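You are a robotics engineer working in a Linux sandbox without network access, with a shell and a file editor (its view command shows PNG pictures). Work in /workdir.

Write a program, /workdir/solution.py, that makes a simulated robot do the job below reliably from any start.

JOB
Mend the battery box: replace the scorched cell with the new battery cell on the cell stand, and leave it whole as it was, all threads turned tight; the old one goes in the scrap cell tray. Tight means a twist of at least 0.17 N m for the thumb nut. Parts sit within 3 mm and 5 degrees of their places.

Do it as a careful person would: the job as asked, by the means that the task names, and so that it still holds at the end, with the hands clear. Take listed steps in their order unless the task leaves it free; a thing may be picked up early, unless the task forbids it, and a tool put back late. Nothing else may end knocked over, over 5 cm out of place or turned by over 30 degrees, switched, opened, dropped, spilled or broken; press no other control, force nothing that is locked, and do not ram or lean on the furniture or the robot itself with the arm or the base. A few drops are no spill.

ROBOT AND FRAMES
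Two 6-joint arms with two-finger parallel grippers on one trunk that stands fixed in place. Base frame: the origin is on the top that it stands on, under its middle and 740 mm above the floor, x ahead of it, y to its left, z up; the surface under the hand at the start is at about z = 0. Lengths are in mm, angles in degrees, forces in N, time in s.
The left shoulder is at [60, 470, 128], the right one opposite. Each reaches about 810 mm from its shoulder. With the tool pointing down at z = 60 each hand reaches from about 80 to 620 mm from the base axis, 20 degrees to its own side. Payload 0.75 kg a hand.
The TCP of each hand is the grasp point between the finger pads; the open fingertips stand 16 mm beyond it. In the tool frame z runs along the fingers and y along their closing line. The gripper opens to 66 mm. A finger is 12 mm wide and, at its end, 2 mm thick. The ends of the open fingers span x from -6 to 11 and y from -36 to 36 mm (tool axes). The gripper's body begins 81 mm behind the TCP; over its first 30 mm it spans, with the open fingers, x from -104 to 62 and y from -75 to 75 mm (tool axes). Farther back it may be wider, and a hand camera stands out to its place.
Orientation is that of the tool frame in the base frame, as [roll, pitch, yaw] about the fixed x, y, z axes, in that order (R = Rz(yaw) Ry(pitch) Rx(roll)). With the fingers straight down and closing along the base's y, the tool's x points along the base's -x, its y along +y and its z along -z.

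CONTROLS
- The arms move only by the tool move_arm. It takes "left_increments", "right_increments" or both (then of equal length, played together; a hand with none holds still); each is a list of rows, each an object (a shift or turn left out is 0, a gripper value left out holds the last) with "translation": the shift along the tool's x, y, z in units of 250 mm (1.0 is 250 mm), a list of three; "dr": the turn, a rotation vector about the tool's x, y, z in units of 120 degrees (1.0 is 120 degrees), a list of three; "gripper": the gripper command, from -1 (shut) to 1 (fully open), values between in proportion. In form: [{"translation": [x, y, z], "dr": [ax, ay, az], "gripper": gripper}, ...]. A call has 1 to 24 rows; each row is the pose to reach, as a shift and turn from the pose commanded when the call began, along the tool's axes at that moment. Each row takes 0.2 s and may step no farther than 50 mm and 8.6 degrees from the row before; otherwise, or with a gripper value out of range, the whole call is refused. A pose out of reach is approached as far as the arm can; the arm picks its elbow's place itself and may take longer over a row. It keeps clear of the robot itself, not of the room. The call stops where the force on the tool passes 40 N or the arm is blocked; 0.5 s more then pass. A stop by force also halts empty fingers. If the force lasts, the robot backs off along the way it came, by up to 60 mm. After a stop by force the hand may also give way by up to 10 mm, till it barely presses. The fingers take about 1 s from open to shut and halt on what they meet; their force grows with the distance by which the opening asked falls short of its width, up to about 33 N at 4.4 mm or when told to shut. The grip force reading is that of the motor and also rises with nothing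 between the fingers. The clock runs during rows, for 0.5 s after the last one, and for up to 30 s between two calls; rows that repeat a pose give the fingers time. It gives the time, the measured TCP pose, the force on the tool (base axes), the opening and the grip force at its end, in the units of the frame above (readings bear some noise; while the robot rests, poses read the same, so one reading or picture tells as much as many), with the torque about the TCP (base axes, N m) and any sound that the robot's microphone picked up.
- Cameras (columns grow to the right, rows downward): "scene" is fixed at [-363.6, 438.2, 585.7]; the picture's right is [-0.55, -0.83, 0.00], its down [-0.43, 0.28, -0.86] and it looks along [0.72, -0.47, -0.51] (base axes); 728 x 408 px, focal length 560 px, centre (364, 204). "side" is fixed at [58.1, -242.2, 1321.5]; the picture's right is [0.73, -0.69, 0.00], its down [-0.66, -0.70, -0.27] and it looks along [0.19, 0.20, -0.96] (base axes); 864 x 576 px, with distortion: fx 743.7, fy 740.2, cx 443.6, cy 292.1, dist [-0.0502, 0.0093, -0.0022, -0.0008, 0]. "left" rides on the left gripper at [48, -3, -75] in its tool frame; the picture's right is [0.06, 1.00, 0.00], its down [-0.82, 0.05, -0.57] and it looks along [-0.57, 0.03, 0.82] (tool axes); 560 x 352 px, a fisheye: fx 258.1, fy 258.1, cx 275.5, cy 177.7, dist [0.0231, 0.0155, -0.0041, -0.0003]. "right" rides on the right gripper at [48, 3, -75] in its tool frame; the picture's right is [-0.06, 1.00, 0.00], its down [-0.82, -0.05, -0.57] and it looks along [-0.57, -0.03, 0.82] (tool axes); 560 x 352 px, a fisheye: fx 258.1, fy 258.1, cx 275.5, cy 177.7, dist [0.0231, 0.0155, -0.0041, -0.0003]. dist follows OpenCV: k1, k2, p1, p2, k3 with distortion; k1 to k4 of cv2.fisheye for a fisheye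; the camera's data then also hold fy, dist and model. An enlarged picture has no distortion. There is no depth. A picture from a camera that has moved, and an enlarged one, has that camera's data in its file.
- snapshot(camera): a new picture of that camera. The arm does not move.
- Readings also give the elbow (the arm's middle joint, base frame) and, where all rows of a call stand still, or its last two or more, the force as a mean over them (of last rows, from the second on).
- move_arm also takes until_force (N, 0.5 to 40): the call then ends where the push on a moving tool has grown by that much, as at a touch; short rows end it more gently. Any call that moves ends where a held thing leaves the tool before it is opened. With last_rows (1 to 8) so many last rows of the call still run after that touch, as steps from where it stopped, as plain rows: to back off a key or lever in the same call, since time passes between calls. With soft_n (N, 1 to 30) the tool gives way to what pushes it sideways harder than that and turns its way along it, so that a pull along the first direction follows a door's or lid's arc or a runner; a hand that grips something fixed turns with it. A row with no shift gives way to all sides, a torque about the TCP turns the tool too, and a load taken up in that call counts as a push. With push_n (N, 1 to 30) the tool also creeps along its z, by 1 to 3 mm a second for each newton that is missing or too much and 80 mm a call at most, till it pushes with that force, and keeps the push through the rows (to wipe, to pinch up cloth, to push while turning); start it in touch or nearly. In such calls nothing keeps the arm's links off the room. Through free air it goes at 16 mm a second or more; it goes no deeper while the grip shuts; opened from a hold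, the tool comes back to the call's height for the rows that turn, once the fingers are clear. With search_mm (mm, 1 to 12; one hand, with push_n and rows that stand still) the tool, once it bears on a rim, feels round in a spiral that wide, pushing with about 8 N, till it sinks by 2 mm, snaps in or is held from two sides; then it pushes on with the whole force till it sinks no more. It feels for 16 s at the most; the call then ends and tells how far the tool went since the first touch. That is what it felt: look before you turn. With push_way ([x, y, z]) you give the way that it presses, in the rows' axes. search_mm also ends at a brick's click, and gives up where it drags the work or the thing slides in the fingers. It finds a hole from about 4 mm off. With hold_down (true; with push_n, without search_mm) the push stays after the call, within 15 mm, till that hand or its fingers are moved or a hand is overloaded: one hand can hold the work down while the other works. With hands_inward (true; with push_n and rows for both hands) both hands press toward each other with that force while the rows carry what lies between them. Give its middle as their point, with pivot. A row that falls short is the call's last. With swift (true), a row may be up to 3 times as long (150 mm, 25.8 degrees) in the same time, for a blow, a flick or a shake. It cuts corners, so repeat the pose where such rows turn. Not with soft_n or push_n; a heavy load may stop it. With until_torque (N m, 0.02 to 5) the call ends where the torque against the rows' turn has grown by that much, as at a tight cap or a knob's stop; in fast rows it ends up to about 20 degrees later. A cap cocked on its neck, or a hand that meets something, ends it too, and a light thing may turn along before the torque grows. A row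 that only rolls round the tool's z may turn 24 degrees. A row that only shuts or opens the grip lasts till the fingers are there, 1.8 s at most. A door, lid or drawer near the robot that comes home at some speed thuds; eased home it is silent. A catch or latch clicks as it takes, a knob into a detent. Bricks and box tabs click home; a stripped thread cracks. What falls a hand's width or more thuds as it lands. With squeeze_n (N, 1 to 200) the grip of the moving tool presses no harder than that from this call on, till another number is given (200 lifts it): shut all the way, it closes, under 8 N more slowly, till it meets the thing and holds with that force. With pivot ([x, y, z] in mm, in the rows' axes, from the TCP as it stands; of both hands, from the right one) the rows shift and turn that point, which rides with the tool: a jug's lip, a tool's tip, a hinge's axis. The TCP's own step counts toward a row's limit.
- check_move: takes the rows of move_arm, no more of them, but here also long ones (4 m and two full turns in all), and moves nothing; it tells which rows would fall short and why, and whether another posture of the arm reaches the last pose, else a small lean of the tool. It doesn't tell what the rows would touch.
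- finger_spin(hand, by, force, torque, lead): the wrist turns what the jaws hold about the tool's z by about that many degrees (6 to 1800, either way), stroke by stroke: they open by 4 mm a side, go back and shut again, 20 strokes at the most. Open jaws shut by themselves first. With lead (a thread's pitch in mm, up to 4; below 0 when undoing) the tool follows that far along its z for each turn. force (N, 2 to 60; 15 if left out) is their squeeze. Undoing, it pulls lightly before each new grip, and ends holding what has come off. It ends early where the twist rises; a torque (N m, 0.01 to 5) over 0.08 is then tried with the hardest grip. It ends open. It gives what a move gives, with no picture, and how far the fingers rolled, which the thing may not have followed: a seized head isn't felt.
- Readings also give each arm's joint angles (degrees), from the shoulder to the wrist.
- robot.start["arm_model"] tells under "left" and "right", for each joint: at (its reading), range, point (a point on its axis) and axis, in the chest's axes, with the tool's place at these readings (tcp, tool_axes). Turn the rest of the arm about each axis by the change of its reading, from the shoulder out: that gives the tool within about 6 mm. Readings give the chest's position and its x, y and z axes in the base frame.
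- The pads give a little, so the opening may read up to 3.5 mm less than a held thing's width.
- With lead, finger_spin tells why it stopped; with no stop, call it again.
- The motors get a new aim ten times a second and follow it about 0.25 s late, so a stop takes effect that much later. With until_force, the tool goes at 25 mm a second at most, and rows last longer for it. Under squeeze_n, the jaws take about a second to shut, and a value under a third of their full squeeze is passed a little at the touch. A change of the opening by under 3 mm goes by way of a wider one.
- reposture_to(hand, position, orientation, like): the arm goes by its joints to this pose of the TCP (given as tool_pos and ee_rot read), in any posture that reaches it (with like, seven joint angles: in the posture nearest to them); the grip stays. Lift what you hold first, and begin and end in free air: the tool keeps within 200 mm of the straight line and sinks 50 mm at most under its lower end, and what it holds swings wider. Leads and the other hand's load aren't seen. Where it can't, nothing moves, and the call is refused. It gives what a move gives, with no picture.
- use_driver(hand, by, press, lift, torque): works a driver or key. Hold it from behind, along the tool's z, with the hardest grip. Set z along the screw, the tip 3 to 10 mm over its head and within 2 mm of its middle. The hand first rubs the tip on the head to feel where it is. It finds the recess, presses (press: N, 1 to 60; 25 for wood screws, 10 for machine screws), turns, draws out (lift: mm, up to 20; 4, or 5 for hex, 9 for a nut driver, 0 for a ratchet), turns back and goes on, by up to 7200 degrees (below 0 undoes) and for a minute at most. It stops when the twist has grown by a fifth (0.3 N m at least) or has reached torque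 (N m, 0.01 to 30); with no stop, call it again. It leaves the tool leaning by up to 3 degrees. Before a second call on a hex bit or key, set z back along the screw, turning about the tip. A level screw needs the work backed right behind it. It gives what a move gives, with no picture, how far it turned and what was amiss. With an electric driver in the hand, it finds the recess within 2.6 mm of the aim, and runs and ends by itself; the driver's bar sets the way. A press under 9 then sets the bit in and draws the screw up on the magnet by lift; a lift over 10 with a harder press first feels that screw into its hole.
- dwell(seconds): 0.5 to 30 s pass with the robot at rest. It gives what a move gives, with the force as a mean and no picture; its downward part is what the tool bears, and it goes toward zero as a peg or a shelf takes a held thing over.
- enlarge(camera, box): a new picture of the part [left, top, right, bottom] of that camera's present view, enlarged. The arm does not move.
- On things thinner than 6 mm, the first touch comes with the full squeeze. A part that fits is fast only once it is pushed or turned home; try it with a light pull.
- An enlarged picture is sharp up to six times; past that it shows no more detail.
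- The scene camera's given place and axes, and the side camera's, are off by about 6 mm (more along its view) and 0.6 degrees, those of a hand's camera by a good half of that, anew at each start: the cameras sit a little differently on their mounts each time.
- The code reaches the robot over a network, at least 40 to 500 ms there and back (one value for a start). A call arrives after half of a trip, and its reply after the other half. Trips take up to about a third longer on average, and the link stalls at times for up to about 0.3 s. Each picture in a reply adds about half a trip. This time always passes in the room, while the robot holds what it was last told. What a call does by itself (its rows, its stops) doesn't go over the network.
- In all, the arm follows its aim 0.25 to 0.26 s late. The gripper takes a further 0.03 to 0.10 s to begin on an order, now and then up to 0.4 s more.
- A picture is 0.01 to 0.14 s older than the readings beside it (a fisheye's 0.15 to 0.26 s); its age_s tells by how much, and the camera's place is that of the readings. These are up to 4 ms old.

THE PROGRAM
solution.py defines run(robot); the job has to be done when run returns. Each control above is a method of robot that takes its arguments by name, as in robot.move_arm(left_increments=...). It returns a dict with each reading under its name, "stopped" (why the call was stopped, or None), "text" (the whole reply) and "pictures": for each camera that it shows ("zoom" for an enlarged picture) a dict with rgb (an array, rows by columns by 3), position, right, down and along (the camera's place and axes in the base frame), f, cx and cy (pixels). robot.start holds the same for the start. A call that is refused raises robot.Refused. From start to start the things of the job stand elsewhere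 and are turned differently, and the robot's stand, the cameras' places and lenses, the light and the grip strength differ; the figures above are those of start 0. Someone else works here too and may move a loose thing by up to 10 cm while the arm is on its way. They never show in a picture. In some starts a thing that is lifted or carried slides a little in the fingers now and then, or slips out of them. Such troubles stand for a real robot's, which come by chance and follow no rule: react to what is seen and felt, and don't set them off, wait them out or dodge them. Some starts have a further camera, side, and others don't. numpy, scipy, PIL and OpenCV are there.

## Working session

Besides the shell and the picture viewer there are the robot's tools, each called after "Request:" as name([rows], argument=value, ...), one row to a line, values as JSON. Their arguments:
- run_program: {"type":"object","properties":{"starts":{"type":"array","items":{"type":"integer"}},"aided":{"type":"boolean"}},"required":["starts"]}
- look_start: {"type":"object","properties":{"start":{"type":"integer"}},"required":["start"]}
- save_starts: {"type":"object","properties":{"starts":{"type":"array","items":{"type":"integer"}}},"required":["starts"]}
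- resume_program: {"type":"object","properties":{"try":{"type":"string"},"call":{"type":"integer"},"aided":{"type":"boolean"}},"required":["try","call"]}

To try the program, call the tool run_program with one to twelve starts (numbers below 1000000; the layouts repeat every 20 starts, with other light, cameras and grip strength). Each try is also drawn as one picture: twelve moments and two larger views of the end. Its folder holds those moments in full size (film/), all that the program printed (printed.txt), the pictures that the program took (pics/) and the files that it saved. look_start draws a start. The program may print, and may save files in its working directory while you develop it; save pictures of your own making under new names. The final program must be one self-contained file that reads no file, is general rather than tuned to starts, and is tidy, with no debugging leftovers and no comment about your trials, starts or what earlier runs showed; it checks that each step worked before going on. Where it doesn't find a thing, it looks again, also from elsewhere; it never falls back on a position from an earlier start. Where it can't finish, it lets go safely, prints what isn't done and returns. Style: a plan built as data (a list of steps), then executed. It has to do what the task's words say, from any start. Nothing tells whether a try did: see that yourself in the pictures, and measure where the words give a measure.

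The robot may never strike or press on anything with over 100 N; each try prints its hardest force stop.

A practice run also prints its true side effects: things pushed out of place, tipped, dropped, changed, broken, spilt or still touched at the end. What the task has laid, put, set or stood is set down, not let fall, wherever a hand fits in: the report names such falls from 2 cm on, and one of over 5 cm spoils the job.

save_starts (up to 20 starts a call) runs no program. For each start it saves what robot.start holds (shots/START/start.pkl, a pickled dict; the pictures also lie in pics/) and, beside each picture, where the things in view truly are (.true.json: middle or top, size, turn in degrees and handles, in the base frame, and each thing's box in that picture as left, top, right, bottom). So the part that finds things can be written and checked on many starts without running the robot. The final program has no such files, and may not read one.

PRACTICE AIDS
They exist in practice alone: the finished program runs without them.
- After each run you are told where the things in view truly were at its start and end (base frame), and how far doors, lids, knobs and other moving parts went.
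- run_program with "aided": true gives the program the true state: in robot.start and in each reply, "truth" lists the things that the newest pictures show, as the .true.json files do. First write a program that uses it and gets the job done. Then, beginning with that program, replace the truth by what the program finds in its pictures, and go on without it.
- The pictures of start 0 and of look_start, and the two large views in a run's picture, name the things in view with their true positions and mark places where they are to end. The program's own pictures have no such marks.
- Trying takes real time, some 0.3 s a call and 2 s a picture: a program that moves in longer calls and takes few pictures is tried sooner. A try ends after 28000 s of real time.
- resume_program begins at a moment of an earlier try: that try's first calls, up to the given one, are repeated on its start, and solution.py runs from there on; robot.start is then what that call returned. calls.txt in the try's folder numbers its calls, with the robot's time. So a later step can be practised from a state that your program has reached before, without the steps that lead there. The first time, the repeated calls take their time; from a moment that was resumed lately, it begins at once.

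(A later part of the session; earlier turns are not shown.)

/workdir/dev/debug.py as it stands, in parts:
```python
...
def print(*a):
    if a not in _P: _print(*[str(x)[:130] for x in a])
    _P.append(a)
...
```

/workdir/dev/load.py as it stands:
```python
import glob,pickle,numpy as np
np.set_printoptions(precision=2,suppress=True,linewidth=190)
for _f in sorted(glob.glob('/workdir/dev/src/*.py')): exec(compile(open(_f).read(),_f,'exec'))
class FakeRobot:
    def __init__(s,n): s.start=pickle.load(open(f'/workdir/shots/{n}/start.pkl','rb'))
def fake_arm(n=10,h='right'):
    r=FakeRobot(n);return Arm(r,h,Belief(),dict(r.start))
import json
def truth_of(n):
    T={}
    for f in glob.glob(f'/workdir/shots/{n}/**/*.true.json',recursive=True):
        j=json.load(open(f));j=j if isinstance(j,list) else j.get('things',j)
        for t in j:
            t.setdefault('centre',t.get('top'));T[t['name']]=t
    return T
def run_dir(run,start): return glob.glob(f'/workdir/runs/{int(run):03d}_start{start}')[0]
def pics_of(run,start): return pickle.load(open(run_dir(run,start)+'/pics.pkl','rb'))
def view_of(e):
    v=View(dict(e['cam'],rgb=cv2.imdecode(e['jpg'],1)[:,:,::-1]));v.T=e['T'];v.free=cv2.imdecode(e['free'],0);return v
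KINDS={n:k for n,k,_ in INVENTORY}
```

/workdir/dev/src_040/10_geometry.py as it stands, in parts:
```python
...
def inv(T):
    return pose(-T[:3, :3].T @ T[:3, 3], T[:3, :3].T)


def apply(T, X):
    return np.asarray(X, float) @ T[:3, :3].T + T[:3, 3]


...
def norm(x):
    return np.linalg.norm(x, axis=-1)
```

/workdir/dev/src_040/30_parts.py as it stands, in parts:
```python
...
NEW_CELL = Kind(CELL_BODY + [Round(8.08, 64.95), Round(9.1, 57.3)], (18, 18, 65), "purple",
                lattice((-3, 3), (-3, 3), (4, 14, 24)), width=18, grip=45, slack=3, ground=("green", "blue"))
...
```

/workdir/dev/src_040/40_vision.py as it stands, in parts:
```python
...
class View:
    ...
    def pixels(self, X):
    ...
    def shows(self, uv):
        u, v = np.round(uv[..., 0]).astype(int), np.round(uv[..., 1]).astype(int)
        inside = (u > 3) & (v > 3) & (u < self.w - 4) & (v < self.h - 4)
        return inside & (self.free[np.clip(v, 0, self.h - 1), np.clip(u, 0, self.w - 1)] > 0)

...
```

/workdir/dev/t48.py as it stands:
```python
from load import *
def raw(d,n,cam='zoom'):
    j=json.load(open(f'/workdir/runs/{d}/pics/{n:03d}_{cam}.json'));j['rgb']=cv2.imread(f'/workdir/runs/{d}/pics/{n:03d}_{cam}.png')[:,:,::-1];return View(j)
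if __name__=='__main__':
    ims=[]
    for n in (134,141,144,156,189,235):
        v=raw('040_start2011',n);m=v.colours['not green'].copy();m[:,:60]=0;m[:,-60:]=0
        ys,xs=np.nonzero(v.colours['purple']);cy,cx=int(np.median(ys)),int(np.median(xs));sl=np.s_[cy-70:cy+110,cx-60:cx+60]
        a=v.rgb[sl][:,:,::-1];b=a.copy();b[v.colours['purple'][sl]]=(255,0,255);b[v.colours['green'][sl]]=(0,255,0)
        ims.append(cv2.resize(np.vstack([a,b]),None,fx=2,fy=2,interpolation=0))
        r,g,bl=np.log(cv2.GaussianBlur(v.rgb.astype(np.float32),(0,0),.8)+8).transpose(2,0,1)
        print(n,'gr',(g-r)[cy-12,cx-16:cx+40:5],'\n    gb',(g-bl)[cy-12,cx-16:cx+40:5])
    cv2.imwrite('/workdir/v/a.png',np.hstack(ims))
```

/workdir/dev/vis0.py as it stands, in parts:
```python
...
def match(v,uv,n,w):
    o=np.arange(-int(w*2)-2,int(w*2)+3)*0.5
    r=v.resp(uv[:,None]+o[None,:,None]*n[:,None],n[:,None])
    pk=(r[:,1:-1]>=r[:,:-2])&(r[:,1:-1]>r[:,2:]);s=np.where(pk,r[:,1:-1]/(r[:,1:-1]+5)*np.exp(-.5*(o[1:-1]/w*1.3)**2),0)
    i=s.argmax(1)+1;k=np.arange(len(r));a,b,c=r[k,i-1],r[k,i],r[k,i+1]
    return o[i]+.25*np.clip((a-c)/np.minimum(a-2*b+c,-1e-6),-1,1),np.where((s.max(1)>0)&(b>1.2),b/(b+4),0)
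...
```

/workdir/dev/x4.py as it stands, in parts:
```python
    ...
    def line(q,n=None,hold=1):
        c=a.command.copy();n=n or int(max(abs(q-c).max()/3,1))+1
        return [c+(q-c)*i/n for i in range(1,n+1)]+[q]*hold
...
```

```bash
cd /workdir && cat dev/src/30_parts.py; cat dev/t34.py; cat runs/040_start2011/printed.txt; ls runs | grep -E "^03[0-8]" | while read d; do [ -f runs/$d/pics.pkl ] && echo -n "$d "; done
```

```text
# ---------------------------------------------------------------- the parts
# A part's frame lies under its middle, with y along it. Heights in the box count from the table.

ROD_Y, ROD_TOP, POCKET_TOP, HOOD_TOP, TRAY_FLOOR = 66.0, 111.0, 24.0, 101.0, 3.0
POCKETS = [pose((0, 23.0 * i, 12.0)) for i in range(-2, 3)]
THREAD_TURNS, THREAD_PITCH = 6.0, 1.0


class Kind:
    """How a part looks and is gripped: across x, with the fingertips within slack of the height grip."""

    def __init__(self, shapes, size, colour, spots, width=0.0, grip=0.0, slack=2.2, leeway=0.0, ground=("green",)):
        self.shapes, self.colour, self.width, self.grip, self.slack = shapes, colour, width, grip, slack
        self.half, self.height = np.array(size[:2]) / 2, size[2]
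        self.round, self.gape, self.least_gape = size[0] == size[1], width + 20, width + 10
        self.period = 20 if self.round else 180      # a turn that leaves it as it is
        self.spots = np.array(spots, float)          # points that show its colour from any side
        self.leeway = leeway                         # how far from its middle it can be gripped
        self.ground = ground                         # the colours of what it may stand on
        self.lean, self.upright, self.frame, self.lies = 0.0, self, np.eye(4), [self]

    def may_tip(self, angle, marks=(), colour=None, spots=None, lean=0.0, **grip):
        """Adds the way in which it lies with its top tipped toward y. A hand that grips it with a lean can right it."""
        corners = apply(pose(R=rot((-angle, 0, 0))), self.bulk())
        frame = pose((0, -corners[:, 1].mean(), -corners[:, 2].min()), rot((-angle, 0, 0)))
        tipped = Kind([Turned(shape, frame) for shape in [*self.shapes, *marks]], np.ptp(corners, axis=0).round(1),
                      colour or self.colour, apply(frame, self.spots if spots is None else spots), self.width, **grip)
        tipped.lean, tipped.upright, tipped.frame, tipped.lies = lean, self, frame, self.lies
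        tipped.period *= 2 if lean else 1
        self.lies.append(tipped)

    def rests(self):
        """How it may rest: flat or, if it is a long plate, with an end or a side on something."""
        tilts = [(0, 0)] + [(9, 0), (20, 0), (0, 20)] * int(self.half[1] > 5 * self.height and self is self.upright)
        return [pose((0, 0, self.half[::-1] @ np.sin(RAD * np.array(t))), rot((*t, 0))) for t in tilts]

    def skews(self):
        """Changes to the plain grip for where room is short: along the part, leaning, from its other end."""
        ways = lattice((0, -25, 25), range(0, 360, 360 if self.round else self.period), (0, -1, 1))
        return [pose((0, y * self.leeway, self.grip), rot_z(turn) @ rot((lean, 0, 0))) @ pose((0, 0, -self.grip))
                for lean, turn, y in ways[1:] if self.leeway or not (lean or y)]

    def ring(self, margin):
        """Points on the table round its foot."""
        shape = Round(self.half[0] + margin, 0) if self.round else Block(*self.half + margin, 0)
        return outline([shape], np.zeros(3), 16)[0]

    def bulk(self, margin=0.0, step=12):
        """Points all over its bottom and its top."""
        xs, ys = (np.linspace(-h, h, 2 + int(2 * h / step)) for h in self.half + margin)
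        return lattice(xs, ys, (0, self.height))


def lattice(*axes):
    return np.stack(np.meshgrid(*axes, indexing="ij"), -1).reshape(-1, len(axes)).astype(float)


def rod_holes(r, z):
    return [Round(r, z, y=y) for y in (-ROD_Y, ROD_Y)]


def knob(y=0.0, z=0.0):
    return [Round(11.93, z + 4.2, z + 15.2, y=y), Round(7, z, z + 4.2, y=y), Round(3.3, z + 15.2, y=y)]


NEST = Kind([Block(37.6, 104.4, 0, 8), Screen(26.5, 84.5, 8, 17.5), Block(22.2, 80.2, 17.5)], (75, 209, 18), None, [])
CARRIER = Kind([Block(20, 78, 8, POCKET_TOP)] + [Round(3, POCKET_TOP, ROD_TOP - 0.8, y=y) for y in (-ROD_Y, ROD_Y)],
               (40, 156, ROD_TOP), None, [])
BOX = Kind(NEST.shapes + [Block(20, 78, 8, POCKET_TOP), Block(20, 78, POCKET_TOP, HOOD_TOP)]
           + knob(-ROD_Y, HOOD_TOP) + knob(ROD_Y, HOOD_TOP), (75, 209, 117), "grey",
           np.r_[lattice((-30, 30), (-96, -48, 0, 48, 96), [5]), lattice((-13, 13), (-70, -35, 0, 35, 70), (50, 95))])
HOOD = Kind([Block(19.95, 78.1, 0, 77)] + rod_holes(3.95, 77), (40, 156, 77), "grey",
            lattice((-15, 15), (-72, -36, 0, 36, 72), (5, 72)), width=40, grip=60, slack=4, leeway=15)
BOARD = Kind([Block(11.87, 73.05, 0, 1.6), Screen(11.13, 18.1, 1.6, 9.8)] + rod_holes(4, 1.6)
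             + [Line((x, -18, 9.8), (x, 18, 9.8)) for x in (-11.13, 11.13)]
             + [Block(6.15, 4.13, 1.8, y=y) for y in (-52.15, 52.15)]
             + [Block(3.07, 4.03, 2.6, x=x * end, y=29.2 * end) for x, end in lattice((-5, 4), (-1, 1))],
             (24, 146, 10), "not green",
             np.r_[lattice((-7, 7), (-14, 14), [5]), lattice((-4, 4), (-52, -29, 29, 52), [2])],
             width=22, grip=4.3, slack=1.8, leeway=10)
BAR = Kind([Block(11.9, 73.1, 0.3, 7.7), Block(4.06, 56.1, 8)] + rod_holes(3.93, 7.7), (24, 146, 8), "not green",
           lattice((-8, 8), np.linspace(-68, 68, 7), [8]), width=24, grip=3.4, slack=1.3, leeway=35)
SPACER = Kind([Block(14.1, 73.2, 0, 12)] + rod_holes(3.75, 12) + [Round(4.3, 12, y=p[1, 3]) for p in POCKETS],
              (28, 146, 12), "grey", lattice((-9, 9), np.linspace(-68, 68, 7), [9]), width=28, grip=3.5, leeway=35)
NUT = Kind(knob(), (24, 24, 15.2), "grey", lattice((-5, 5), (-5, 5), (7, 13)), width=24, grip=3.5)
CELL_BODY = [Round(9.1, 1.1, 64.2), Round(3.77, 65)]
NEW_CELL = Kind(CELL_BODY + [Round(8.08, 64.95), Round(9.1, 57.3)], (18, 18, 65), "purple",
                lattice((-3, 3), (-3, 3), (4, 14, 24)), width=18, grip=45, slack=3, ground=("green", "blue"))
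OLD_CELL = Kind(CELL_BODY, (18, 18, 65), "not green", lattice((-3, 3), (-3, 3), (6, 32, 58)),
                width=18, grip=45, slack=3, ground=("green", "red"))
TRAY = Kind([Line(a, b) for s in (-1, 1) for rim in (0, 6.3) for a, b in (
    lattice([s * (59 - rim)], (-62, 62), [30]), lattice((-42, 42), [s * (79 - rim)], [30]))],
    (118, 158, 30), "red", lattice((-48, -16, 16, 48), (-68, -34, 0, 34, 68), [28]))
FAINT = NEST, CARRIER, BOX, OLD_CELL, TRAY       # many of their edges may not show

NUT.may_tip(90, colour="not green", lean=-38, grip=8)
NUT.may_tip(180, [Round(3.3, 0)], "not green", lean=-35, grip=5.5, slack=1.8)
NEW_CELL.may_tip(90, spots=lattice((-3, 3), [-3], (2, 4, 6, 20, 36, 52)), lean=-30, grip=5, slack=1.8)
OLD_CELL.may_tip(90, grip=3, slack=1.8)
BAR.may_tip(180, [Round(3.4, 0.3, y=p[1, 3]) for p in POCKETS])
SPACER.may_tip(180, rod_holes(3.75, 0) + [Round(9.8, 0, y=p[1, 3]) for p in POCKETS])

# Each thing with its seat on the carrier; a nut's is where its thread takes.
INVENTORY = [
    ("box", BOX, None), ("nest", NEST, None), ("carrier", CARRIER, pose()), ("tray", TRAY, None),
    ("new cell", NEW_CELL, None), ("scorched cell", OLD_CELL, None),
    ("spacer", SPACER, pose((0, 0, 68))), ("bar", BAR, pose((0, 0, 80))), ("board", BOARD, pose((0, 0, 88))),
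    ("hood", HOOD, pose((0, 0, POCKET_TOP))),
    ("left nut", NUT, pose((0, ROD_Y, HOOD_TOP + THREAD_TURNS * THREAD_PITCH))),
    ("right nut", NUT, pose((0, -ROD_Y, HOOD_TOP + THREAD_TURNS * THREAD_PITCH))),
] + [(f"cell {i}", OLD_CELL, pocket) for i, pocket in enumerate(POCKETS)]


# offline candidates for logged pictures: t34.py run start "state title" thing idx,idx
from load import *
import sys,time
def bench_at(run,start,title):
    S=pickle.load(open(run_dir(run,start)+'/states.pkl','rb'))[title];b=Bench(FakeRobot(int(start)%20));b.relief=Relief(S['relief'])
    for n,(T,place,holder,seat) in S['things'].items(): t=b.things[n];t.T,t.place,t.seat=T,None if holder else place,seat
    return b
if __name__=='__main__':
    run,start,title,name,idx=sys.argv[1:6];b=bench_at(run,start,title);P=pics_of(run,start);t=b.things[name];t.place=None
    for i in map(int,idx.split(',')):
        v=view_of(P[i]);v.free[:]=1;a=b.arms[0]
        for h in finger_hulls(66): v.cover(apply(inv(a.eye()),h))
        t0=time.time();r=b.candidates(t,[v],t.T[:2,3],170)
        print(start,i,'%.1fs'%(time.time()-t0),[(round(float(m),2),T[:3,3].round().tolist(),round(yaw_of(T)),round(tilt_of(T))) for m,k,T in r[:2]+[x for x in r if x[2][2,3]<15][:1]])
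find the new cell and the scrap tray: the new cell is nowhere to be seen
Done: the cell is replaced, the box closed and both nuts are tight.
030_start201 030_start204 030_start209 030_start211 030_start302 030_start305 030_start307 030_start308 030_start312 030_start314 030_start316 030_start317 031_start400 031_start403 031_start404 031_start406 031_start407 031_start410 031_start411 031_start413 031_start415 031_start416 031_start418 031_start419 032_start419 032_start501 032_start502 032_start504 032_start505 032_start507 032_start508 032_start509 032_start512 032_start514 032_start517 032_start518 033_start504 033_start509 033_start600 033_start603 033_start606 033_start607 033_start608 033_start610 033_start611 033_start613 033_start615 033_start616 036_start810 036_start811 038_start620 038_start622 038_start623 038_start625 038_start628 038_start632 
```

```bash
cd /workdir/dev && cat > t49.py <<'E'
from load import *
import os
P=pics_of(30,201);print(P[0].keys(),len(P));S=pickle.load(open(run_dir(30,201)+'/states.pkl','rb'));print(list(S)[:8]);print(S[list(S)[5]].keys())
print([ (k,type(v)) for k,v in P[40].items()])
E
python3 t49.py; python3 t48.py
```

```text
dict_keys(['jpg', 'fits', 'tag', 'cam', 'free', 'T']) 157
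['raise the hands', 'find the battery box', 'look over the table', 'set the hands true by the box', 'find the new cell and the scrap tray', 'take off the left thumb nut', 'take off the right thumb nut', 'take off the hood']
dict_keys(['calls', 'cov', 'relief', 'arms', 'off', 'things', 'standing'])
[('jpg', <class 'numpy.ndarray'>), ('fits', <class 'list'>), ('tag', <class 'str'>), ('cam', <class 'dict'>), ('cases', <class 'list'>), ('free', <class 'numpy.ndarray'>), ('T', <class 'numpy.ndarray'>)]
134 gr [ 0.02 -0.24 -0.38 -0.37 -0.25 -0.04  0.15  0.17  0.16  0.3   0.33  0.12] 
    gb [-0.05 -0.23 -0.38 -0.5  -0.44 -0.33 -0.27 -0.26 -0.26 -0.16 -0.14 -0.32]
141 gr [ 0.06 -0.02 -0.09 -0.12 -0.05 -0.02  0.05  0.23  0.47  0.83  0.81  0.82] 
    gb [-0.35 -0.44 -0.52 -0.56 -0.49 -0.47 -0.38 -0.22 -0.06  0.16  0.16  0.16]
144 gr [ 0.49 -0.31 -0.45 -0.36 -0.15  0.08  0.12  0.12  0.21  0.25  0.06 -0.04] 
    gb [ 0.04 -0.31 -0.55 -0.52 -0.42 -0.32 -0.32 -0.31 -0.23 -0.2  -0.35 -0.47]
156 gr [ 0.12 -0.28 -0.38 -0.37 -0.25 -0.06  0.14  0.19  0.18  0.28  0.34  0.24] 
    gb [-0.06 -0.28 -0.42 -0.51 -0.44 -0.33 -0.25 -0.25 -0.25 -0.16 -0.13 -0.25]
189 gr [ 0.07 -0.04 -0.12 -0.13 -0.06 -0.03  0.07  0.24  0.5   0.81  0.81  0.82] 
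    gb [-0.36 -0.47 -0.55 -0.56 -0.49 -0.46 -0.35 -0.21 -0.04  0.17  0.17  0.16]
235 gr [-0.15 -0.35 -0.51 -0.51 -0.39 -0.19  0.03  0.08  0.07  0.08 -0.01 -0.03] 
    gb [-0.17 -0.35 -0.51 -0.64 -0.57 -0.46 -0.36 -0.34 -0.34 -0.33 -0.42 -0.46]
```

```bash
cd /workdir/dev && cat > t49.py <<'E'
from load import *
import os,re
from multiprocessing import Pool
def one(d):
    run,start=re.match(r'.*/(\d+)_start(\d+)',d).groups()
    try: P=pics_of(run,start);S=pickle.load(open(d+'/states.pkl','rb'))
    except Exception as e: return None
    if 'take off the left thumb nut' not in S: return None
    T=S['take off the left thumb nut']['things']['new cell'][0]
    tr=truth_of(int(start)%20);st=tr.get('cell stand');out=[];sout=[]
    for e in P:
        if not any(k in e['tag'] for k in ('look over','set the hands','find the new')): continue
        v=view_of(e);r,g,b=np.log(cv2.GaussianBlur(v.rgb.astype(np.float32),(0,0),.8)+8).transpose(2,0,1)
        for pts,o in ((apply(T,NEW_CELL.spots),out),(None if st is None else np.array(st['centre'])*(1,1,0)+np.array([[17*np.cos(a),17*np.sin(a),5] for a in np.arange(0,6.2,.7)]),sout)):
            if pts is None: continue
            X=apply(inv(v.T),pts);uv=v.pixels(X);s=v.shows(uv)&(X[:,2]>5)
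            if s.all():
                u,w=np.round(uv).astype(int).T;o.append((norm(X).mean(),v.f,(g-r)[w,u],(g-b)[w,u]))
    return d,T[:3,3],None if st is None else st['centre'],out,sout,sorted(set(e['tag'] for e in P))[:3]
if __name__=='__main__':
    ds=[d for d in sorted(glob.glob('/workdir/runs/03[0-8]_*')) if os.path.exists(d+'/pics.pkl')]
    R=[r for r in Pool(4).map(one,ds) if r];pickle.dump(R,open('/tmp/cellcol.pkl','wb'))
    for d,p,s,out,sout,tags in R: print(d[-12:],p.round(),s,len(out),len(sout),tags if not out else '')
E
python3 t49.py | head -60
```

```text
030_start201 [ 185. -126.   -0.] [200.0, -280.0, 9.0] 0 0 ['', ' bar', ' board']
030_start204 [ 227. -237.    0.] [100.0, -330.0, 9.0] 0 0 ['', ' bar', ' board']
030_start209 [339. -56.  -0.] [150.0, -330.0, 9.0] 0 0 ['', ' bar', ' board']
030_start211 [  62. -133.   -0.] [150.0, -330.0, 9.0] 0 0 ['', ' bar', ' board']
030_start302 [ 171. -219.    0.] [250.0, -230.0, 9.0] 0 0 ['', ' bar', ' board']
030_start305 [123. -81.   0.] [150.0, -330.0, 9.0] 0 0 ['', ' bar', ' board']
030_start307 [  65. -145.    0.] [100.0, -330.0, 9.0] 0 0 ['', ' bar', ' board']
030_start308 [ 226. -114.   -0.] None 0 0 ['', ' bar', ' board']
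030_start312 [ 341. -264.    0.] [250.0, -330.0, 9.0] 0 0 ['', ' bar', ' board']
030_start314 [292. -30.   0.] [100.0, -280.0, 9.0] 0 0 ['', ' bar', ' board']
030_start316 [  54. -163.    0.] [150.0, -330.0, 9.0] 0 0 ['', ' bar', ' board']
030_start317 [  59. -122.   -0.] [150.0, -330.0, 9.0] 0 0 ['', ' bar', ' board']
031_start400 [129. -83.   0.] [250.0, -280.0, 9.0] 0 0 ['', ' bar', ' board']
031_start403 [ 267. -179.    0.] [150.0, -280.0, 9.0] 0 0 ['', ' bar', ' board']
031_start404 [ 236. -245.    0.] [100.0, -330.0, 9.0] 0 0 ['', ' bar', ' board']
031_start406 [ 192. -225.    0.] [150.0, -330.0, 9.0] 0 0 ['', ' bar', ' board']
031_start407 [  60. -133.    0.] [100.0, -330.0, 9.0] 0 0 ['', ' bar', ' board']
031_start410 [ 153. -231.    0.] [150.0, -280.0, 9.0] 0 0 ['', ' bar', ' board']
031_start411 [  83. -137.   -0.] [150.0, -330.0, 9.0] 0 0 ['', ' bar', ' board']
031_start413 [  94. -156.    0.] [150.0, -330.0, 9.0] 0 0 ['', ' bar', ' board']
031_start415 [118. -34.   0.] [250.0, -280.0, 9.0] 0 0 ['', ' bar', ' board']
031_start416 [  56. -164.    0.] [150.0, -330.0, 9.0] 0 0 ['', ' bar', ' board']
031_start418 [ 183. -164.    0.] [150.0, -230.0, 9.0] 0 0 ['', ' bar', ' board']
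031_start419 [ 165. -298.    0.] [250.0, -330.0, 9.0] 0 0 ['', ' bar', ' board']
032_start419 [ 184. -319.    0.] [250.0, -330.0, 9.0] 0 0 ['', ' bar', ' board']
032_start501 [ 180. -136.   -0.] [200.0, -280.0, 9.0] 0 0 ['', ' bar', ' board']
032_start502 [ 171. -211.    0.] [250.0, -230.0, 9.0] 0 0 ['', ' bar', ' board']
032_start504 [ 230. -238.    0.] [100.0, -330.0, 9.0] 0 0 ['', ' bar', ' board']
032_start505 [113. -74.   0.] [150.0, -330.0, 9.0] 0 0 ['', ' bar', ' board']
032_start507 [  51. -133.   -0.] [100.0, -330.0, 9.0] 0 0 ['', ' bar', ' board']
032_start508 [ 228. -107.   -0.] None 0 0 ['', ' bar', ' board']
032_start512 [ 332. -271.    0.] [250.0, -330.0, 9.0] 0 0 ['', ' bar', ' board']
032_start514 [292. -30.   0.] [100.0, -280.0, 9.0] 0 0 ['', ' bar', ' board']
032_start517 [  57. -124.    0.] [150.0, -330.0, 9.0] 0 0 ['', ' bar', ' bar!']
032_start518 [ 178. -148.    0.] [150.0, -230.0, 9.0] 0 0 ['', ' bar', ' board']
033_start504 [ 231. -237.    0.] [100.0, -330.0, 9.0] 0 0 ['', ' bar', ' board']
033_start509 [338. -62.  -0.] [150.0, -330.0, 9.0] 0 0 ['', ' bar', ' board']
033_start600 [142. -85.   0.] [250.0, -280.0, 9.0] 0 0 ['', ' bar', ' board']
033_start603 [ 269. -174.    0.] [150.0, -280.0, 9.0] 0 0 ['', ' bar', ' board']
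033_start606 [ 220. -230.   -0.] [150.0, -330.0, 9.0] 0 0 ['', ' bar', ' board']
033_start607 [  49. -134.   -0.] [100.0, -330.0, 9.0] 0 0 ['', ' bar', ' board']
033_start608 [ 225. -107.   -0.] None 0 0 ['', ' bar', ' board']
033_start610 [ 150. -224.    0.] [150.0, -280.0, 9.0] 0 0 ['', ' bar', ' board']
033_start611 [  71. -140.    0.] [150.0, -330.0, 9.0] 0 0 ['', ' bar', ' board']
033_start613 [  91. -164.    0.] [150.0, -330.0, 9.0] 0 0 ['', ' bar', ' board']
033_start615 [137. -40.   0.] [250.0, -280.0, 9.0] 0 0 ['', ' bar', ' board']
033_start616 [  53. -166.    0.] [150.0, -330.0, 9.0] 0 0 ['', ' bar', ' board']
036_start810 [ 156. -226.    0.] [150.0, -280.0, 9.0] 0 0 ['', ' bar', ' board']
036_start811 [  77. -139.   -0.] [150.0, -330.0, 9.0] 0 0 ['', ' bar', ' board']
038_start620 [138. -84.   0.] [250.0, -280.0, 9.0] 0 0 ['', ' bar', ' board']
038_start622 [ 174. -205.    0.] [250.0, -230.0, 9.0] 0 0 ['', ' bar', ' board']
038_start623 [ 263. -183.    0.] [150.0, -280.0, 9.0] 0 0 ['', ' bar', ' bar!']
038_start625 [119. -71.   0.] [150.0, -330.0, 9.0] 0 0 ['', ' bar', ' board']
038_start628 [ 230. -104.   -0.] None 0 0 ['', ' bar', ' board']
038_start632 [ 325. -274.    0.] [250.0, -330.0, 9.0] 0 0 ['', ' bar', ' board']
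```

```bash
cd /workdir; cd dev; python3 - <<'E'
from load import *
for n in range(20):
    t=truth_of(n);print(n,{k:v['centre'] for k,v in t.items() if 'cell' in k})
P=pics_of(30,201);print([(i,e['tag']) for i,e in enumerate(P[:50])])
E
```

```text
0 {'battery cell': [142.0, -82.0, 33.0], 'scrap cell tray': [290.0, 290.0, 15.0], 'cell carrier': [310.0, -40.0, 60.0], 'cell stand': [250.0, -280.0, 9.0]}
1 {'battery cell': [180.0, -132.0, 33.0], 'scrap cell tray': [240.0, 290.0, 15.0], 'cell carrier': [260.0, -40.0, 60.0], 'cell stand': [200.0, -280.0, 9.0]}
2 {'battery cell': [178.0, -207.0, 33.0], 'scrap cell tray': [290.0, 340.0, 15.0], 'cell carrier': [310.0, 10.0, 60.0], 'cell stand': [250.0, -230.0, 9.0]}
3 {'battery cell': [268.0, -173.0, 33.0], 'scrap cell tray': [190.0, 290.0, 15.0], 'cell carrier': [210.0, -40.0, 60.0], 'cell stand': [150.0, -280.0, 9.0]}
4 {'battery cell': [227.0, -236.0, 33.0], 'scrap cell tray': [140.0, 240.0, 3.0], 'cell stand': [100.0, -330.0, 9.0], 'cell carrier': [160.0, -90.0, 60.0]}
5 {'battery cell': [115.0, -69.0, 33.0], 'scrap cell tray': [190.0, 240.0, 15.0], 'cell carrier': [210.0, -90.0, 60.0], 'cell stand': [150.0, -330.0, 9.0]}
6 {'battery cell': [219.0, -232.0, 33.0], 'scrap cell tray': [190.0, 240.0, 15.0], 'cell carrier': [210.0, -90.0, 60.0], 'cell stand': [150.0, -330.0, 9.0]}
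7 {'battery cell': [53.0, -131.0, 33.0], 'scrap cell tray': [140.0, 240.0, 15.0], 'cell stand': [100.0, -330.0, 9.0], 'cell carrier': [160.0, -90.0, 60.0]}
8 {'battery cell': [233.0, -103.0, 33.0], 'scrap cell tray': [90.0, 290.0, 15.0], 'cell carrier': [110.0, -40.0, 60.0]}
9 {'battery cell': [335.0, -53.0, 33.0], 'scrap cell tray': [190.0, 240.0, 15.0], 'cell stand': [150.0, -330.0, 9.0], 'cell carrier': [210.0, -90.0, 60.0]}
10 {'battery cell': [155.0, -224.0, 33.0], 'scrap cell tray': [190.0, 290.0, 15.0], 'cell carrier': [210.0, -40.0, 60.0], 'cell stand': [150.0, -280.0, 9.0]}
11 {'battery cell': [78.0, -137.0, 33.0], 'scrap cell tray': [190.0, 240.0, 15.0], 'cell carrier': [210.0, -90.0, 60.0], 'cell stand': [150.0, -330.0, 9.0]}
12 {'battery cell': [339.0, -268.0, 33.0], 'scrap cell tray': [290.0, 240.0, 15.0], 'cell carrier': [310.0, -90.0, 60.0], 'cell stand': [250.0, -330.0, 9.0]}
13 {'battery cell': [88.0, -163.0, 33.0], 'scrap cell tray': [190.0, 240.0, 15.0], 'cell carrier': [210.0, -90.0, 60.0], 'cell stand': [150.0, -330.0, 9.0]}
14 {'battery cell': [289.0, -27.0, 33.0], 'scrap cell tray': [140.0, 290.0, 15.0], 'cell carrier': [160.0, -40.0, 60.0], 'cell stand': [100.0, -280.0, 9.0]}
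15 {'battery cell': [133.0, -38.0, 33.0], 'scrap cell tray': [290.0, 290.0, 15.0], 'cell carrier': [310.0, -40.0, 60.0], 'cell stand': [250.0, -280.0, 9.0]}
16 {'battery cell': [57.0, -166.0, 33.0], 'scrap cell tray': [190.0, 240.0, 15.0], 'cell carrier': [210.0, -90.0, 60.0], 'cell stand': [150.0, -330.0, 9.0]}
17 {'battery cell': [55.0, -125.0, 33.0], 'scrap cell tray': [190.0, 240.0, 15.0], 'cell carrier': [210.0, -90.0, 60.0], 'cell stand': [150.0, -330.0, 9.0]}
18 {'battery cell': [180.0, -148.0, 33.0], 'scrap cell tray': [309.0, 50.0, 15.0], 'cell carrier': [210.0, 10.0, 60.0], 'cell stand': [150.0, -230.0, 9.0]}
19 {'battery cell': [180.0, -323.0, 33.0], 'scrap cell tray': [290.0, 240.0, 15.0], 'cell carrier': [310.0, -90.0, 60.0], 'cell stand': [250.0, -330.0, 9.0]}
[(0, ''), (1, ''), (2, ''), (3, ''), (4, ''), (5, ' box'), (6, ' box'), (7, ''), (8, ''), (9, ' box'), (10, ''), (11, ' box'), (12, ''), (13, ''), (14, ''), (15, ' box'), (16, ' box'), (17, ''), (18, ''), (19, ' box'), (20, ''), (21, ' box!'), (22, ''), (23, ' box'), (24, ''), (25, ' box'), (26, ''), (27, ' box'), (28, ''), (29, ' box'), (30, ''), (31, ' box'), (32, ''), (33, ' box'), (34, ''), (35, ' box'), (36, ''), (37, ' box'), (38, ''), (39, ''), (40, ' tray'), (41, ''), (42, ' new cell'), (43, ' nest left nut'), (44, ' nest left nut'), (45, ' hood'), (46, ' left nut'), (47, ' left nut'), (48, ' left nut'), (49, ' nest right nut')]
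```

```bash
cd /workdir/dev && python3 - <<'E'
import re
s=open('t49.py').read()
s=s.replace("        if not any(k in e['tag'] for k in ('look over','set the hands','find the new')): continue\n","        if 'nut' in e['tag']: break\n")
s=s.replace("    for d,p,s,out,sout,tags in R: print(d[-12:],p.round(),s,len(out),len(sout),tags if not out else '')\n","")
open('t49.py','w').write(s)
E
python3 t49.py; cat > t50.py <<'E'
import pickle,numpy as np,cv2
R=pickle.load(open('/tmp/cellcol.pkl','rb'))
C={'old':lambda gr,gb:(gr<-0.1)&(gb<-0.22),'sum':lambda gr,gb:(gr+gb<-0.2)&(gb<-0.2),'sum3':lambda gr,gb:(gr+gb<-0.3)&(gb<-0.22),'h':lambda gr,gb:(gr+0.5*gb<-0.1)&(gb<-0.2)}
im=np.full((800,800,3),255,np.uint8)
def px(gr,gb): return int(400+gr*300),int(250-gb*300)
for d,p,s,out,sout,_ in R:
    row=[d[-12:],len(out),len(sout)]
    for n,f in C.items():
        a=np.array([f(o[2],o[3]).mean() for o in out]);b=np.array([f(o[2],o[3]).mean() for o in sout] or [0])
        row.append('%s %.2f last %.2f st %.2f'%(n,np.median(a),a[-1],b.mean()))
    print(*row,sep=' | ')
    for oo,col in ((out,(200,0,200)),(sout,(255,120,0))):
        for o in oo:
            for a,b in zip(o[2],o[3]): cv2.circle(im,px(a,b),1,col,-1)
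cv2.line(im,px(-1.3,0),px(1.3,0),(0,0,0));cv2.line(im,px(0,1),px(0,-2),(0,0,0))
cv2.polylines(im,[np.array([px(-1.3,-.22),px(-.1,-.22),px(-.1,-1.8)])],False,(0,0,255),1)
cv2.polylines(im,[np.array([px(-1.3,-.2),px(0,-.2),px(0.7,-1.6)])],False,(0,160,0),1)
cv2.imwrite('/workdir/v/a.png',im)
E
python3 t50.py | awk -F'|' '{print}' | cut -c1-170
```

```text
030_start201 | 30 | 13 | old 1.00 last 1.00 st 0.00 | sum 1.00 last 1.00 st 0.00 | sum3 1.00 last 1.00 st 0.00 | h 1.00 last 1.00 st 0.00
030_start204 | 20 | 9 | old 1.00 last 1.00 st 0.00 | sum 1.00 last 1.00 st 0.00 | sum3 1.00 last 1.00 st 0.00 | h 1.00 last 1.00 st 0.00
030_start209 | 28 | 11 | old 1.00 last 1.00 st 0.00 | sum 1.00 last 1.00 st 0.00 | sum3 1.00 last 1.00 st 0.00 | h 1.00 last 1.00 st 0.00
030_start211 | 19 | 12 | old 1.00 last 1.00 st 0.00 | sum 1.00 last 1.00 st 0.00 | sum3 1.00 last 1.00 st 0.00 | h 1.00 last 1.00 st 0.00
030_start302 | 15 | 15 | old 1.00 last 1.00 st 0.00 | sum 1.00 last 1.00 st 0.00 | sum3 1.00 last 1.00 st 0.00 | h 1.00 last 1.00 st 0.00
030_start305 | 22 | 11 | old 1.00 last 1.00 st 0.00 | sum 1.00 last 1.00 st 0.00 | sum3 1.00 last 1.00 st 0.00 | h 1.00 last 1.00 st 0.00
030_start307 | 20 | 10 | old 1.00 last 1.00 st 0.00 | sum 1.00 last 1.00 st 0.00 | sum3 1.00 last 1.00 st 0.00 | h 1.00 last 1.00 st 0.00
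030_start308 | 29 | 0 | old 1.00 last 1.00 st 0.00 | sum 1.00 last 1.00 st 0.00 | sum3 1.00 last 1.00 st 0.00 | h 1.00 last 1.00 st 0.00
030_start312 | 21 | 15 | old 0.58 last 1.00 st 0.00 | sum 0.58 last 1.00 st 0.00 | sum3 0.58 last 1.00 st 0.00 | h 0.58 last 1.00 st 0.00
030_start314 | 25 | 11 | old 1.00 last 1.00 st 0.00 | sum 1.00 last 1.00 st 0.00 | sum3 1.00 last 1.00 st 0.00 | h 1.00 last 1.00 st 0.00
030_start316 | 17 | 11 | old 1.00 last 1.00 st 0.00 | sum 1.00 last 1.00 st 0.00 | sum3 1.00 last 1.00 st 0.00 | h 1.00 last 1.00 st 0.00
030_start317 | 13 | 11 | old 1.00 last 1.00 st 0.00 | sum 1.00 last 1.00 st 0.06 | sum3 1.00 last 1.00 st 0.00 | h 1.00 last 1.00 st 0.00
031_start400 | 16 | 18 | old 1.00 last 1.00 st 0.00 | sum 1.00 last 1.00 st 0.00 | sum3 1.00 last 1.00 st 0.00 | h 1.00 last 1.00 st 0.00
031_start403 | 24 | 13 | old 0.75 last 1.00 st 0.00 | sum 0.96 last 1.00 st 0.00 | sum3 0.83 last 1.00 st 0.00 | h 0.92 last 1.00 st 0.00
031_start404 | 26 | 12 | old 0.54 last 0.75 st 0.00 | sum 0.75 last 1.00 st 0.00 | sum3 0.67 last 1.00 st 0.00 | h 0.71 last 1.00 st 0.00
031_start406 | 28 | 12 | old 0.12 last 0.83 st 0.00 | sum 0.17 last 1.00 st 0.00 | sum3 0.12 last 1.00 st 0.00 | h 0.12 last 1.00 st 0.00
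031_start407 | 21 | 10 | old 1.00 last 1.00 st 0.00 | sum 1.00 last 1.00 st 0.00 | sum3 1.00 last 1.00 st 0.00 | h 1.00 last 1.00 st 0.00
031_start410 | 20 | 13 | old 1.00 last 1.00 st 0.28 | sum 1.00 last 1.00 st 0.39 | sum3 1.00 last 1.00 st 0.34 | h 1.00 last 1.00 st 0.32
031_start411 | 19 | 11 | old 1.00 last 1.00 st 0.00 | sum 1.00 last 1.00 st 0.00 | sum3 1.00 last 1.00 st 0.00 | h 1.00 last 1.00 st 0.00
031_start413 | 20 | 10 | old 1.00 last 1.00 st 0.00 | sum 1.00 last 1.00 st 0.00 | sum3 1.00 last 1.00 st 0.00 | h 1.00 last 1.00 st 0.00
031_start415 | 8 | 15 | old 1.00 last 1.00 st 0.00 | sum 1.00 last 1.00 st 0.00 | sum3 1.00 last 1.00 st 0.00 | h 1.00 last 1.00 st 0.00
031_start416 | 17 | 11 | old 1.00 last 1.00 st 0.00 | sum 1.00 last 1.00 st 0.00 | sum3 1.00 last 1.00 st 0.00 | h 1.00 last 1.00 st 0.00
031_start418 | 22 | 13 | old 0.83 last 0.92 st 0.03 | sum 0.83 last 1.00 st 0.05 | sum3 0.83 last 1.00 st 0.03 | h 0.83 last 1.00 st 0.04
031_start419 | 16 | 15 | old 1.00 last 0.58 st 0.00 | sum 1.00 last 0.58 st 0.01 | sum3 1.00 last 0.58 st 0.00 | h 1.00 last 0.58 st 0.00
032_start419 | 16 | 16 | old 0.92 last 0.67 st 0.00 | sum 0.96 last 0.92 st 0.01 | sum3 0.92 last 0.67 st 0.01 | h 0.96 last 0.75 st 0.00
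032_start501 | 30 | 13 | old 1.00 last 1.00 st 0.00 | sum 1.00 last 1.00 st 0.00 | sum3 1.00 last 1.00 st 0.00 | h 1.00 last 1.00 st 0.00
032_start502 | 16 | 15 | old 1.00 last 1.00 st 0.00 | sum 1.00 last 1.00 st 0.00 | sum3 1.00 last 1.00 st 0.00 | h 1.00 last 1.00 st 0.00
032_start504 | 21 | 9 | old 0.83 last 1.00 st 0.00 | sum 1.00 last 1.00 st 0.00 | sum3 0.92 last 1.00 st 0.00 | h 1.00 last 1.00 st 0.00
032_start505 | 22 | 12 | old 1.00 last 1.00 st 0.00 | sum 1.00 last 1.00 st 0.00 | sum3 1.00 last 1.00 st 0.00 | h 1.00 last 1.00 st 0.00
032_start507 | 21 | 10 | old 0.92 last 1.00 st 0.00 | sum 1.00 last 1.00 st 0.00 | sum3 0.92 last 1.00 st 0.00 | h 1.00 last 1.00 st 0.00
032_start508 | 26 | 0 | old 1.00 last 1.00 st 0.00 | sum 1.00 last 1.00 st 0.00 | sum3 1.00 last 1.00 st 0.00 | h 1.00 last 1.00 st 0.00
032_start512 | 21 | 16 | old 0.50 last 1.00 st 0.00 | sum 0.50 last 1.00 st 0.00 | sum3 0.50 last 1.00 st 0.00 | h 0.50 last 1.00 st 0.00
032_start514 | 24 | 11 | old 1.00 last 1.00 st 0.00 | sum 1.00 last 1.00 st 0.00 | sum3 1.00 last 1.00 st 0.00 | h 1.00 last 1.00 st 0.00
032_start517 | 14 | 11 | old 0.88 last 1.00 st 0.00 | sum 0.88 last 1.00 st 0.00 | sum3 0.88 last 1.00 st 0.00 | h 0.88 last 1.00 st 0.00
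032_start518 | 22 | 13 | old 0.71 last 1.00 st 0.00 | sum 0.83 last 1.00 st 0.01 | sum3 0.83 last 1.00 st 0.00 | h 0.83 last 1.00 st 0.01
033_start504 | 21 | 9 | old 1.00 last 1.00 st 0.00 | sum 1.00 last 1.00 st 0.00 | sum3 1.00 last 1.00 st 0.00 | h 1.00 last 1.00 st 0.00
033_start509 | 28 | 10 | old 0.88 last 1.00 st 0.00 | sum 0.88 last 1.00 st 0.00 | sum3 0.88 last 1.00 st 0.00 | h 0.88 last 1.00 st 0.00
033_start600 | 15 | 19 | old 0.75 last 1.00 st 0.00 | sum 0.92 last 1.00 st 0.01 | sum3 0.92 last 1.00 st 0.01 | h 0.92 last 1.00 st 0.01
033_start603 | 23 | 12 | old 0.58 last 1.00 st 0.00 | sum 0.58 last 1.00 st 0.02 | sum3 0.58 last 1.00 st 0.01 | h 0.58 last 1.00 st 0.02
033_start606 | 24 | 11 | old 0.08 last 1.00 st 0.00 | sum 0.25 last 1.00 st 0.00 | sum3 0.25 last 1.00 st 0.00 | h 0.25 last 1.00 st 0.00
033_start607 | 22 | 11 | old 0.92 last 1.00 st 0.00 | sum 0.92 last 1.00 st 0.00 | sum3 0.92 last 1.00 st 0.00 | h 0.92 last 1.00 st 0.00
033_start608 | 26 | 0 | old 1.00 last 1.00 st 0.00 | sum 1.00 last 1.00 st 0.00 | sum3 1.00 last 1.00 st 0.00 | h 1.00 last 1.00 st 0.00
033_start610 | 17 | 12 | old 0.92 last 1.00 st 0.25 | sum 1.00 last 1.00 st 0.34 | sum3 1.00 last 1.00 st 0.32 | h 1.00 last 1.00 st 0.31
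033_start611 | 19 | 11 | old 1.00 last 1.00 st 0.00 | sum 1.00 last 1.00 st 0.01 | sum3 1.00 last 1.00 st 0.00 | h 1.00 last 1.00 st 0.00
033_start613 | 19 | 12 | old 1.00 last 1.00 st 0.00 | sum 1.00 last 1.00 st 0.00 | sum3 1.00 last 1.00 st 0.00 | h 1.00 last 1.00 st 0.00
033_start615 | 6 | 14 | old 1.00 last 1.00 st 0.00 | sum 1.00 last 1.00 st 0.00 | sum3 1.00 last 1.00 st 0.00 | h 1.00 last 1.00 st 0.00
033_start616 | 18 | 12 | old 1.00 last 1.00 st 0.00 | sum 1.00 last 1.00 st 0.00 | sum3 1.00 last 1.00 st 0.00 | h 1.00 last 1.00 st 0.00
036_start810 | 18 | 13 | old 0.92 last 1.00 st 0.23 | sum 0.96 last 1.00 st 0.29 | sum3 0.92 last 1.00 st 0.27 | h 0.96 last 1.00 st 0.26
036_start811 | 20 | 11 | old 1.00 last 1.00 st 0.00 | sum 1.00 last 1.00 st 0.00 | sum3 1.00 last 1.00 st 0.00 | h 1.00 last 1.00 st 0.00
038_start620 | 13 | 16 | old 0.92 last 1.00 st 0.00 | sum 1.00 last 1.00 st 0.02 | sum3 1.00 last 1.00 st 0.01 | h 1.00 last 1.00 st 0.01
038_start622 | 16 | 14 | old 1.00 last 1.00 st 0.00 | sum 1.00 last 1.00 st 0.00 | sum3 1.00 last 1.00 st 0.00 | h 1.00 last 1.00 st 0.00
038_start623 | 25 | 13 | old 0.17 last 0.83 st 0.00 | sum 0.58 last 1.00 st 0.00 | sum3 0.42 last 1.00 st 0.00 | h 0.42 last 1.00 st 0.00
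038_start625 | 22 | 11 | old 0.71 last 1.00 st 0.00 | sum 0.79 last 1.00 st 0.00 | sum3 0.75 last 1.00 st 0.00 | h 0.79 last 1.00 st 0.00
038_start628 | 28 | 0 | old 1.00 last 1.00 st 0.00 | sum 1.00 last 1.00 st 0.00 | sum3 1.00 last 1.00 st 0.00 | h 1.00 last 1.00 st 0.00
038_start632 | 21 | 16 | old 0.25 last 0.83 st 0.00 | sum 0.33 last 1.00 st 0.00 | sum3 0.25 last 1.00 st 0.00 | h 0.33 last 1.00 st 0.00
```

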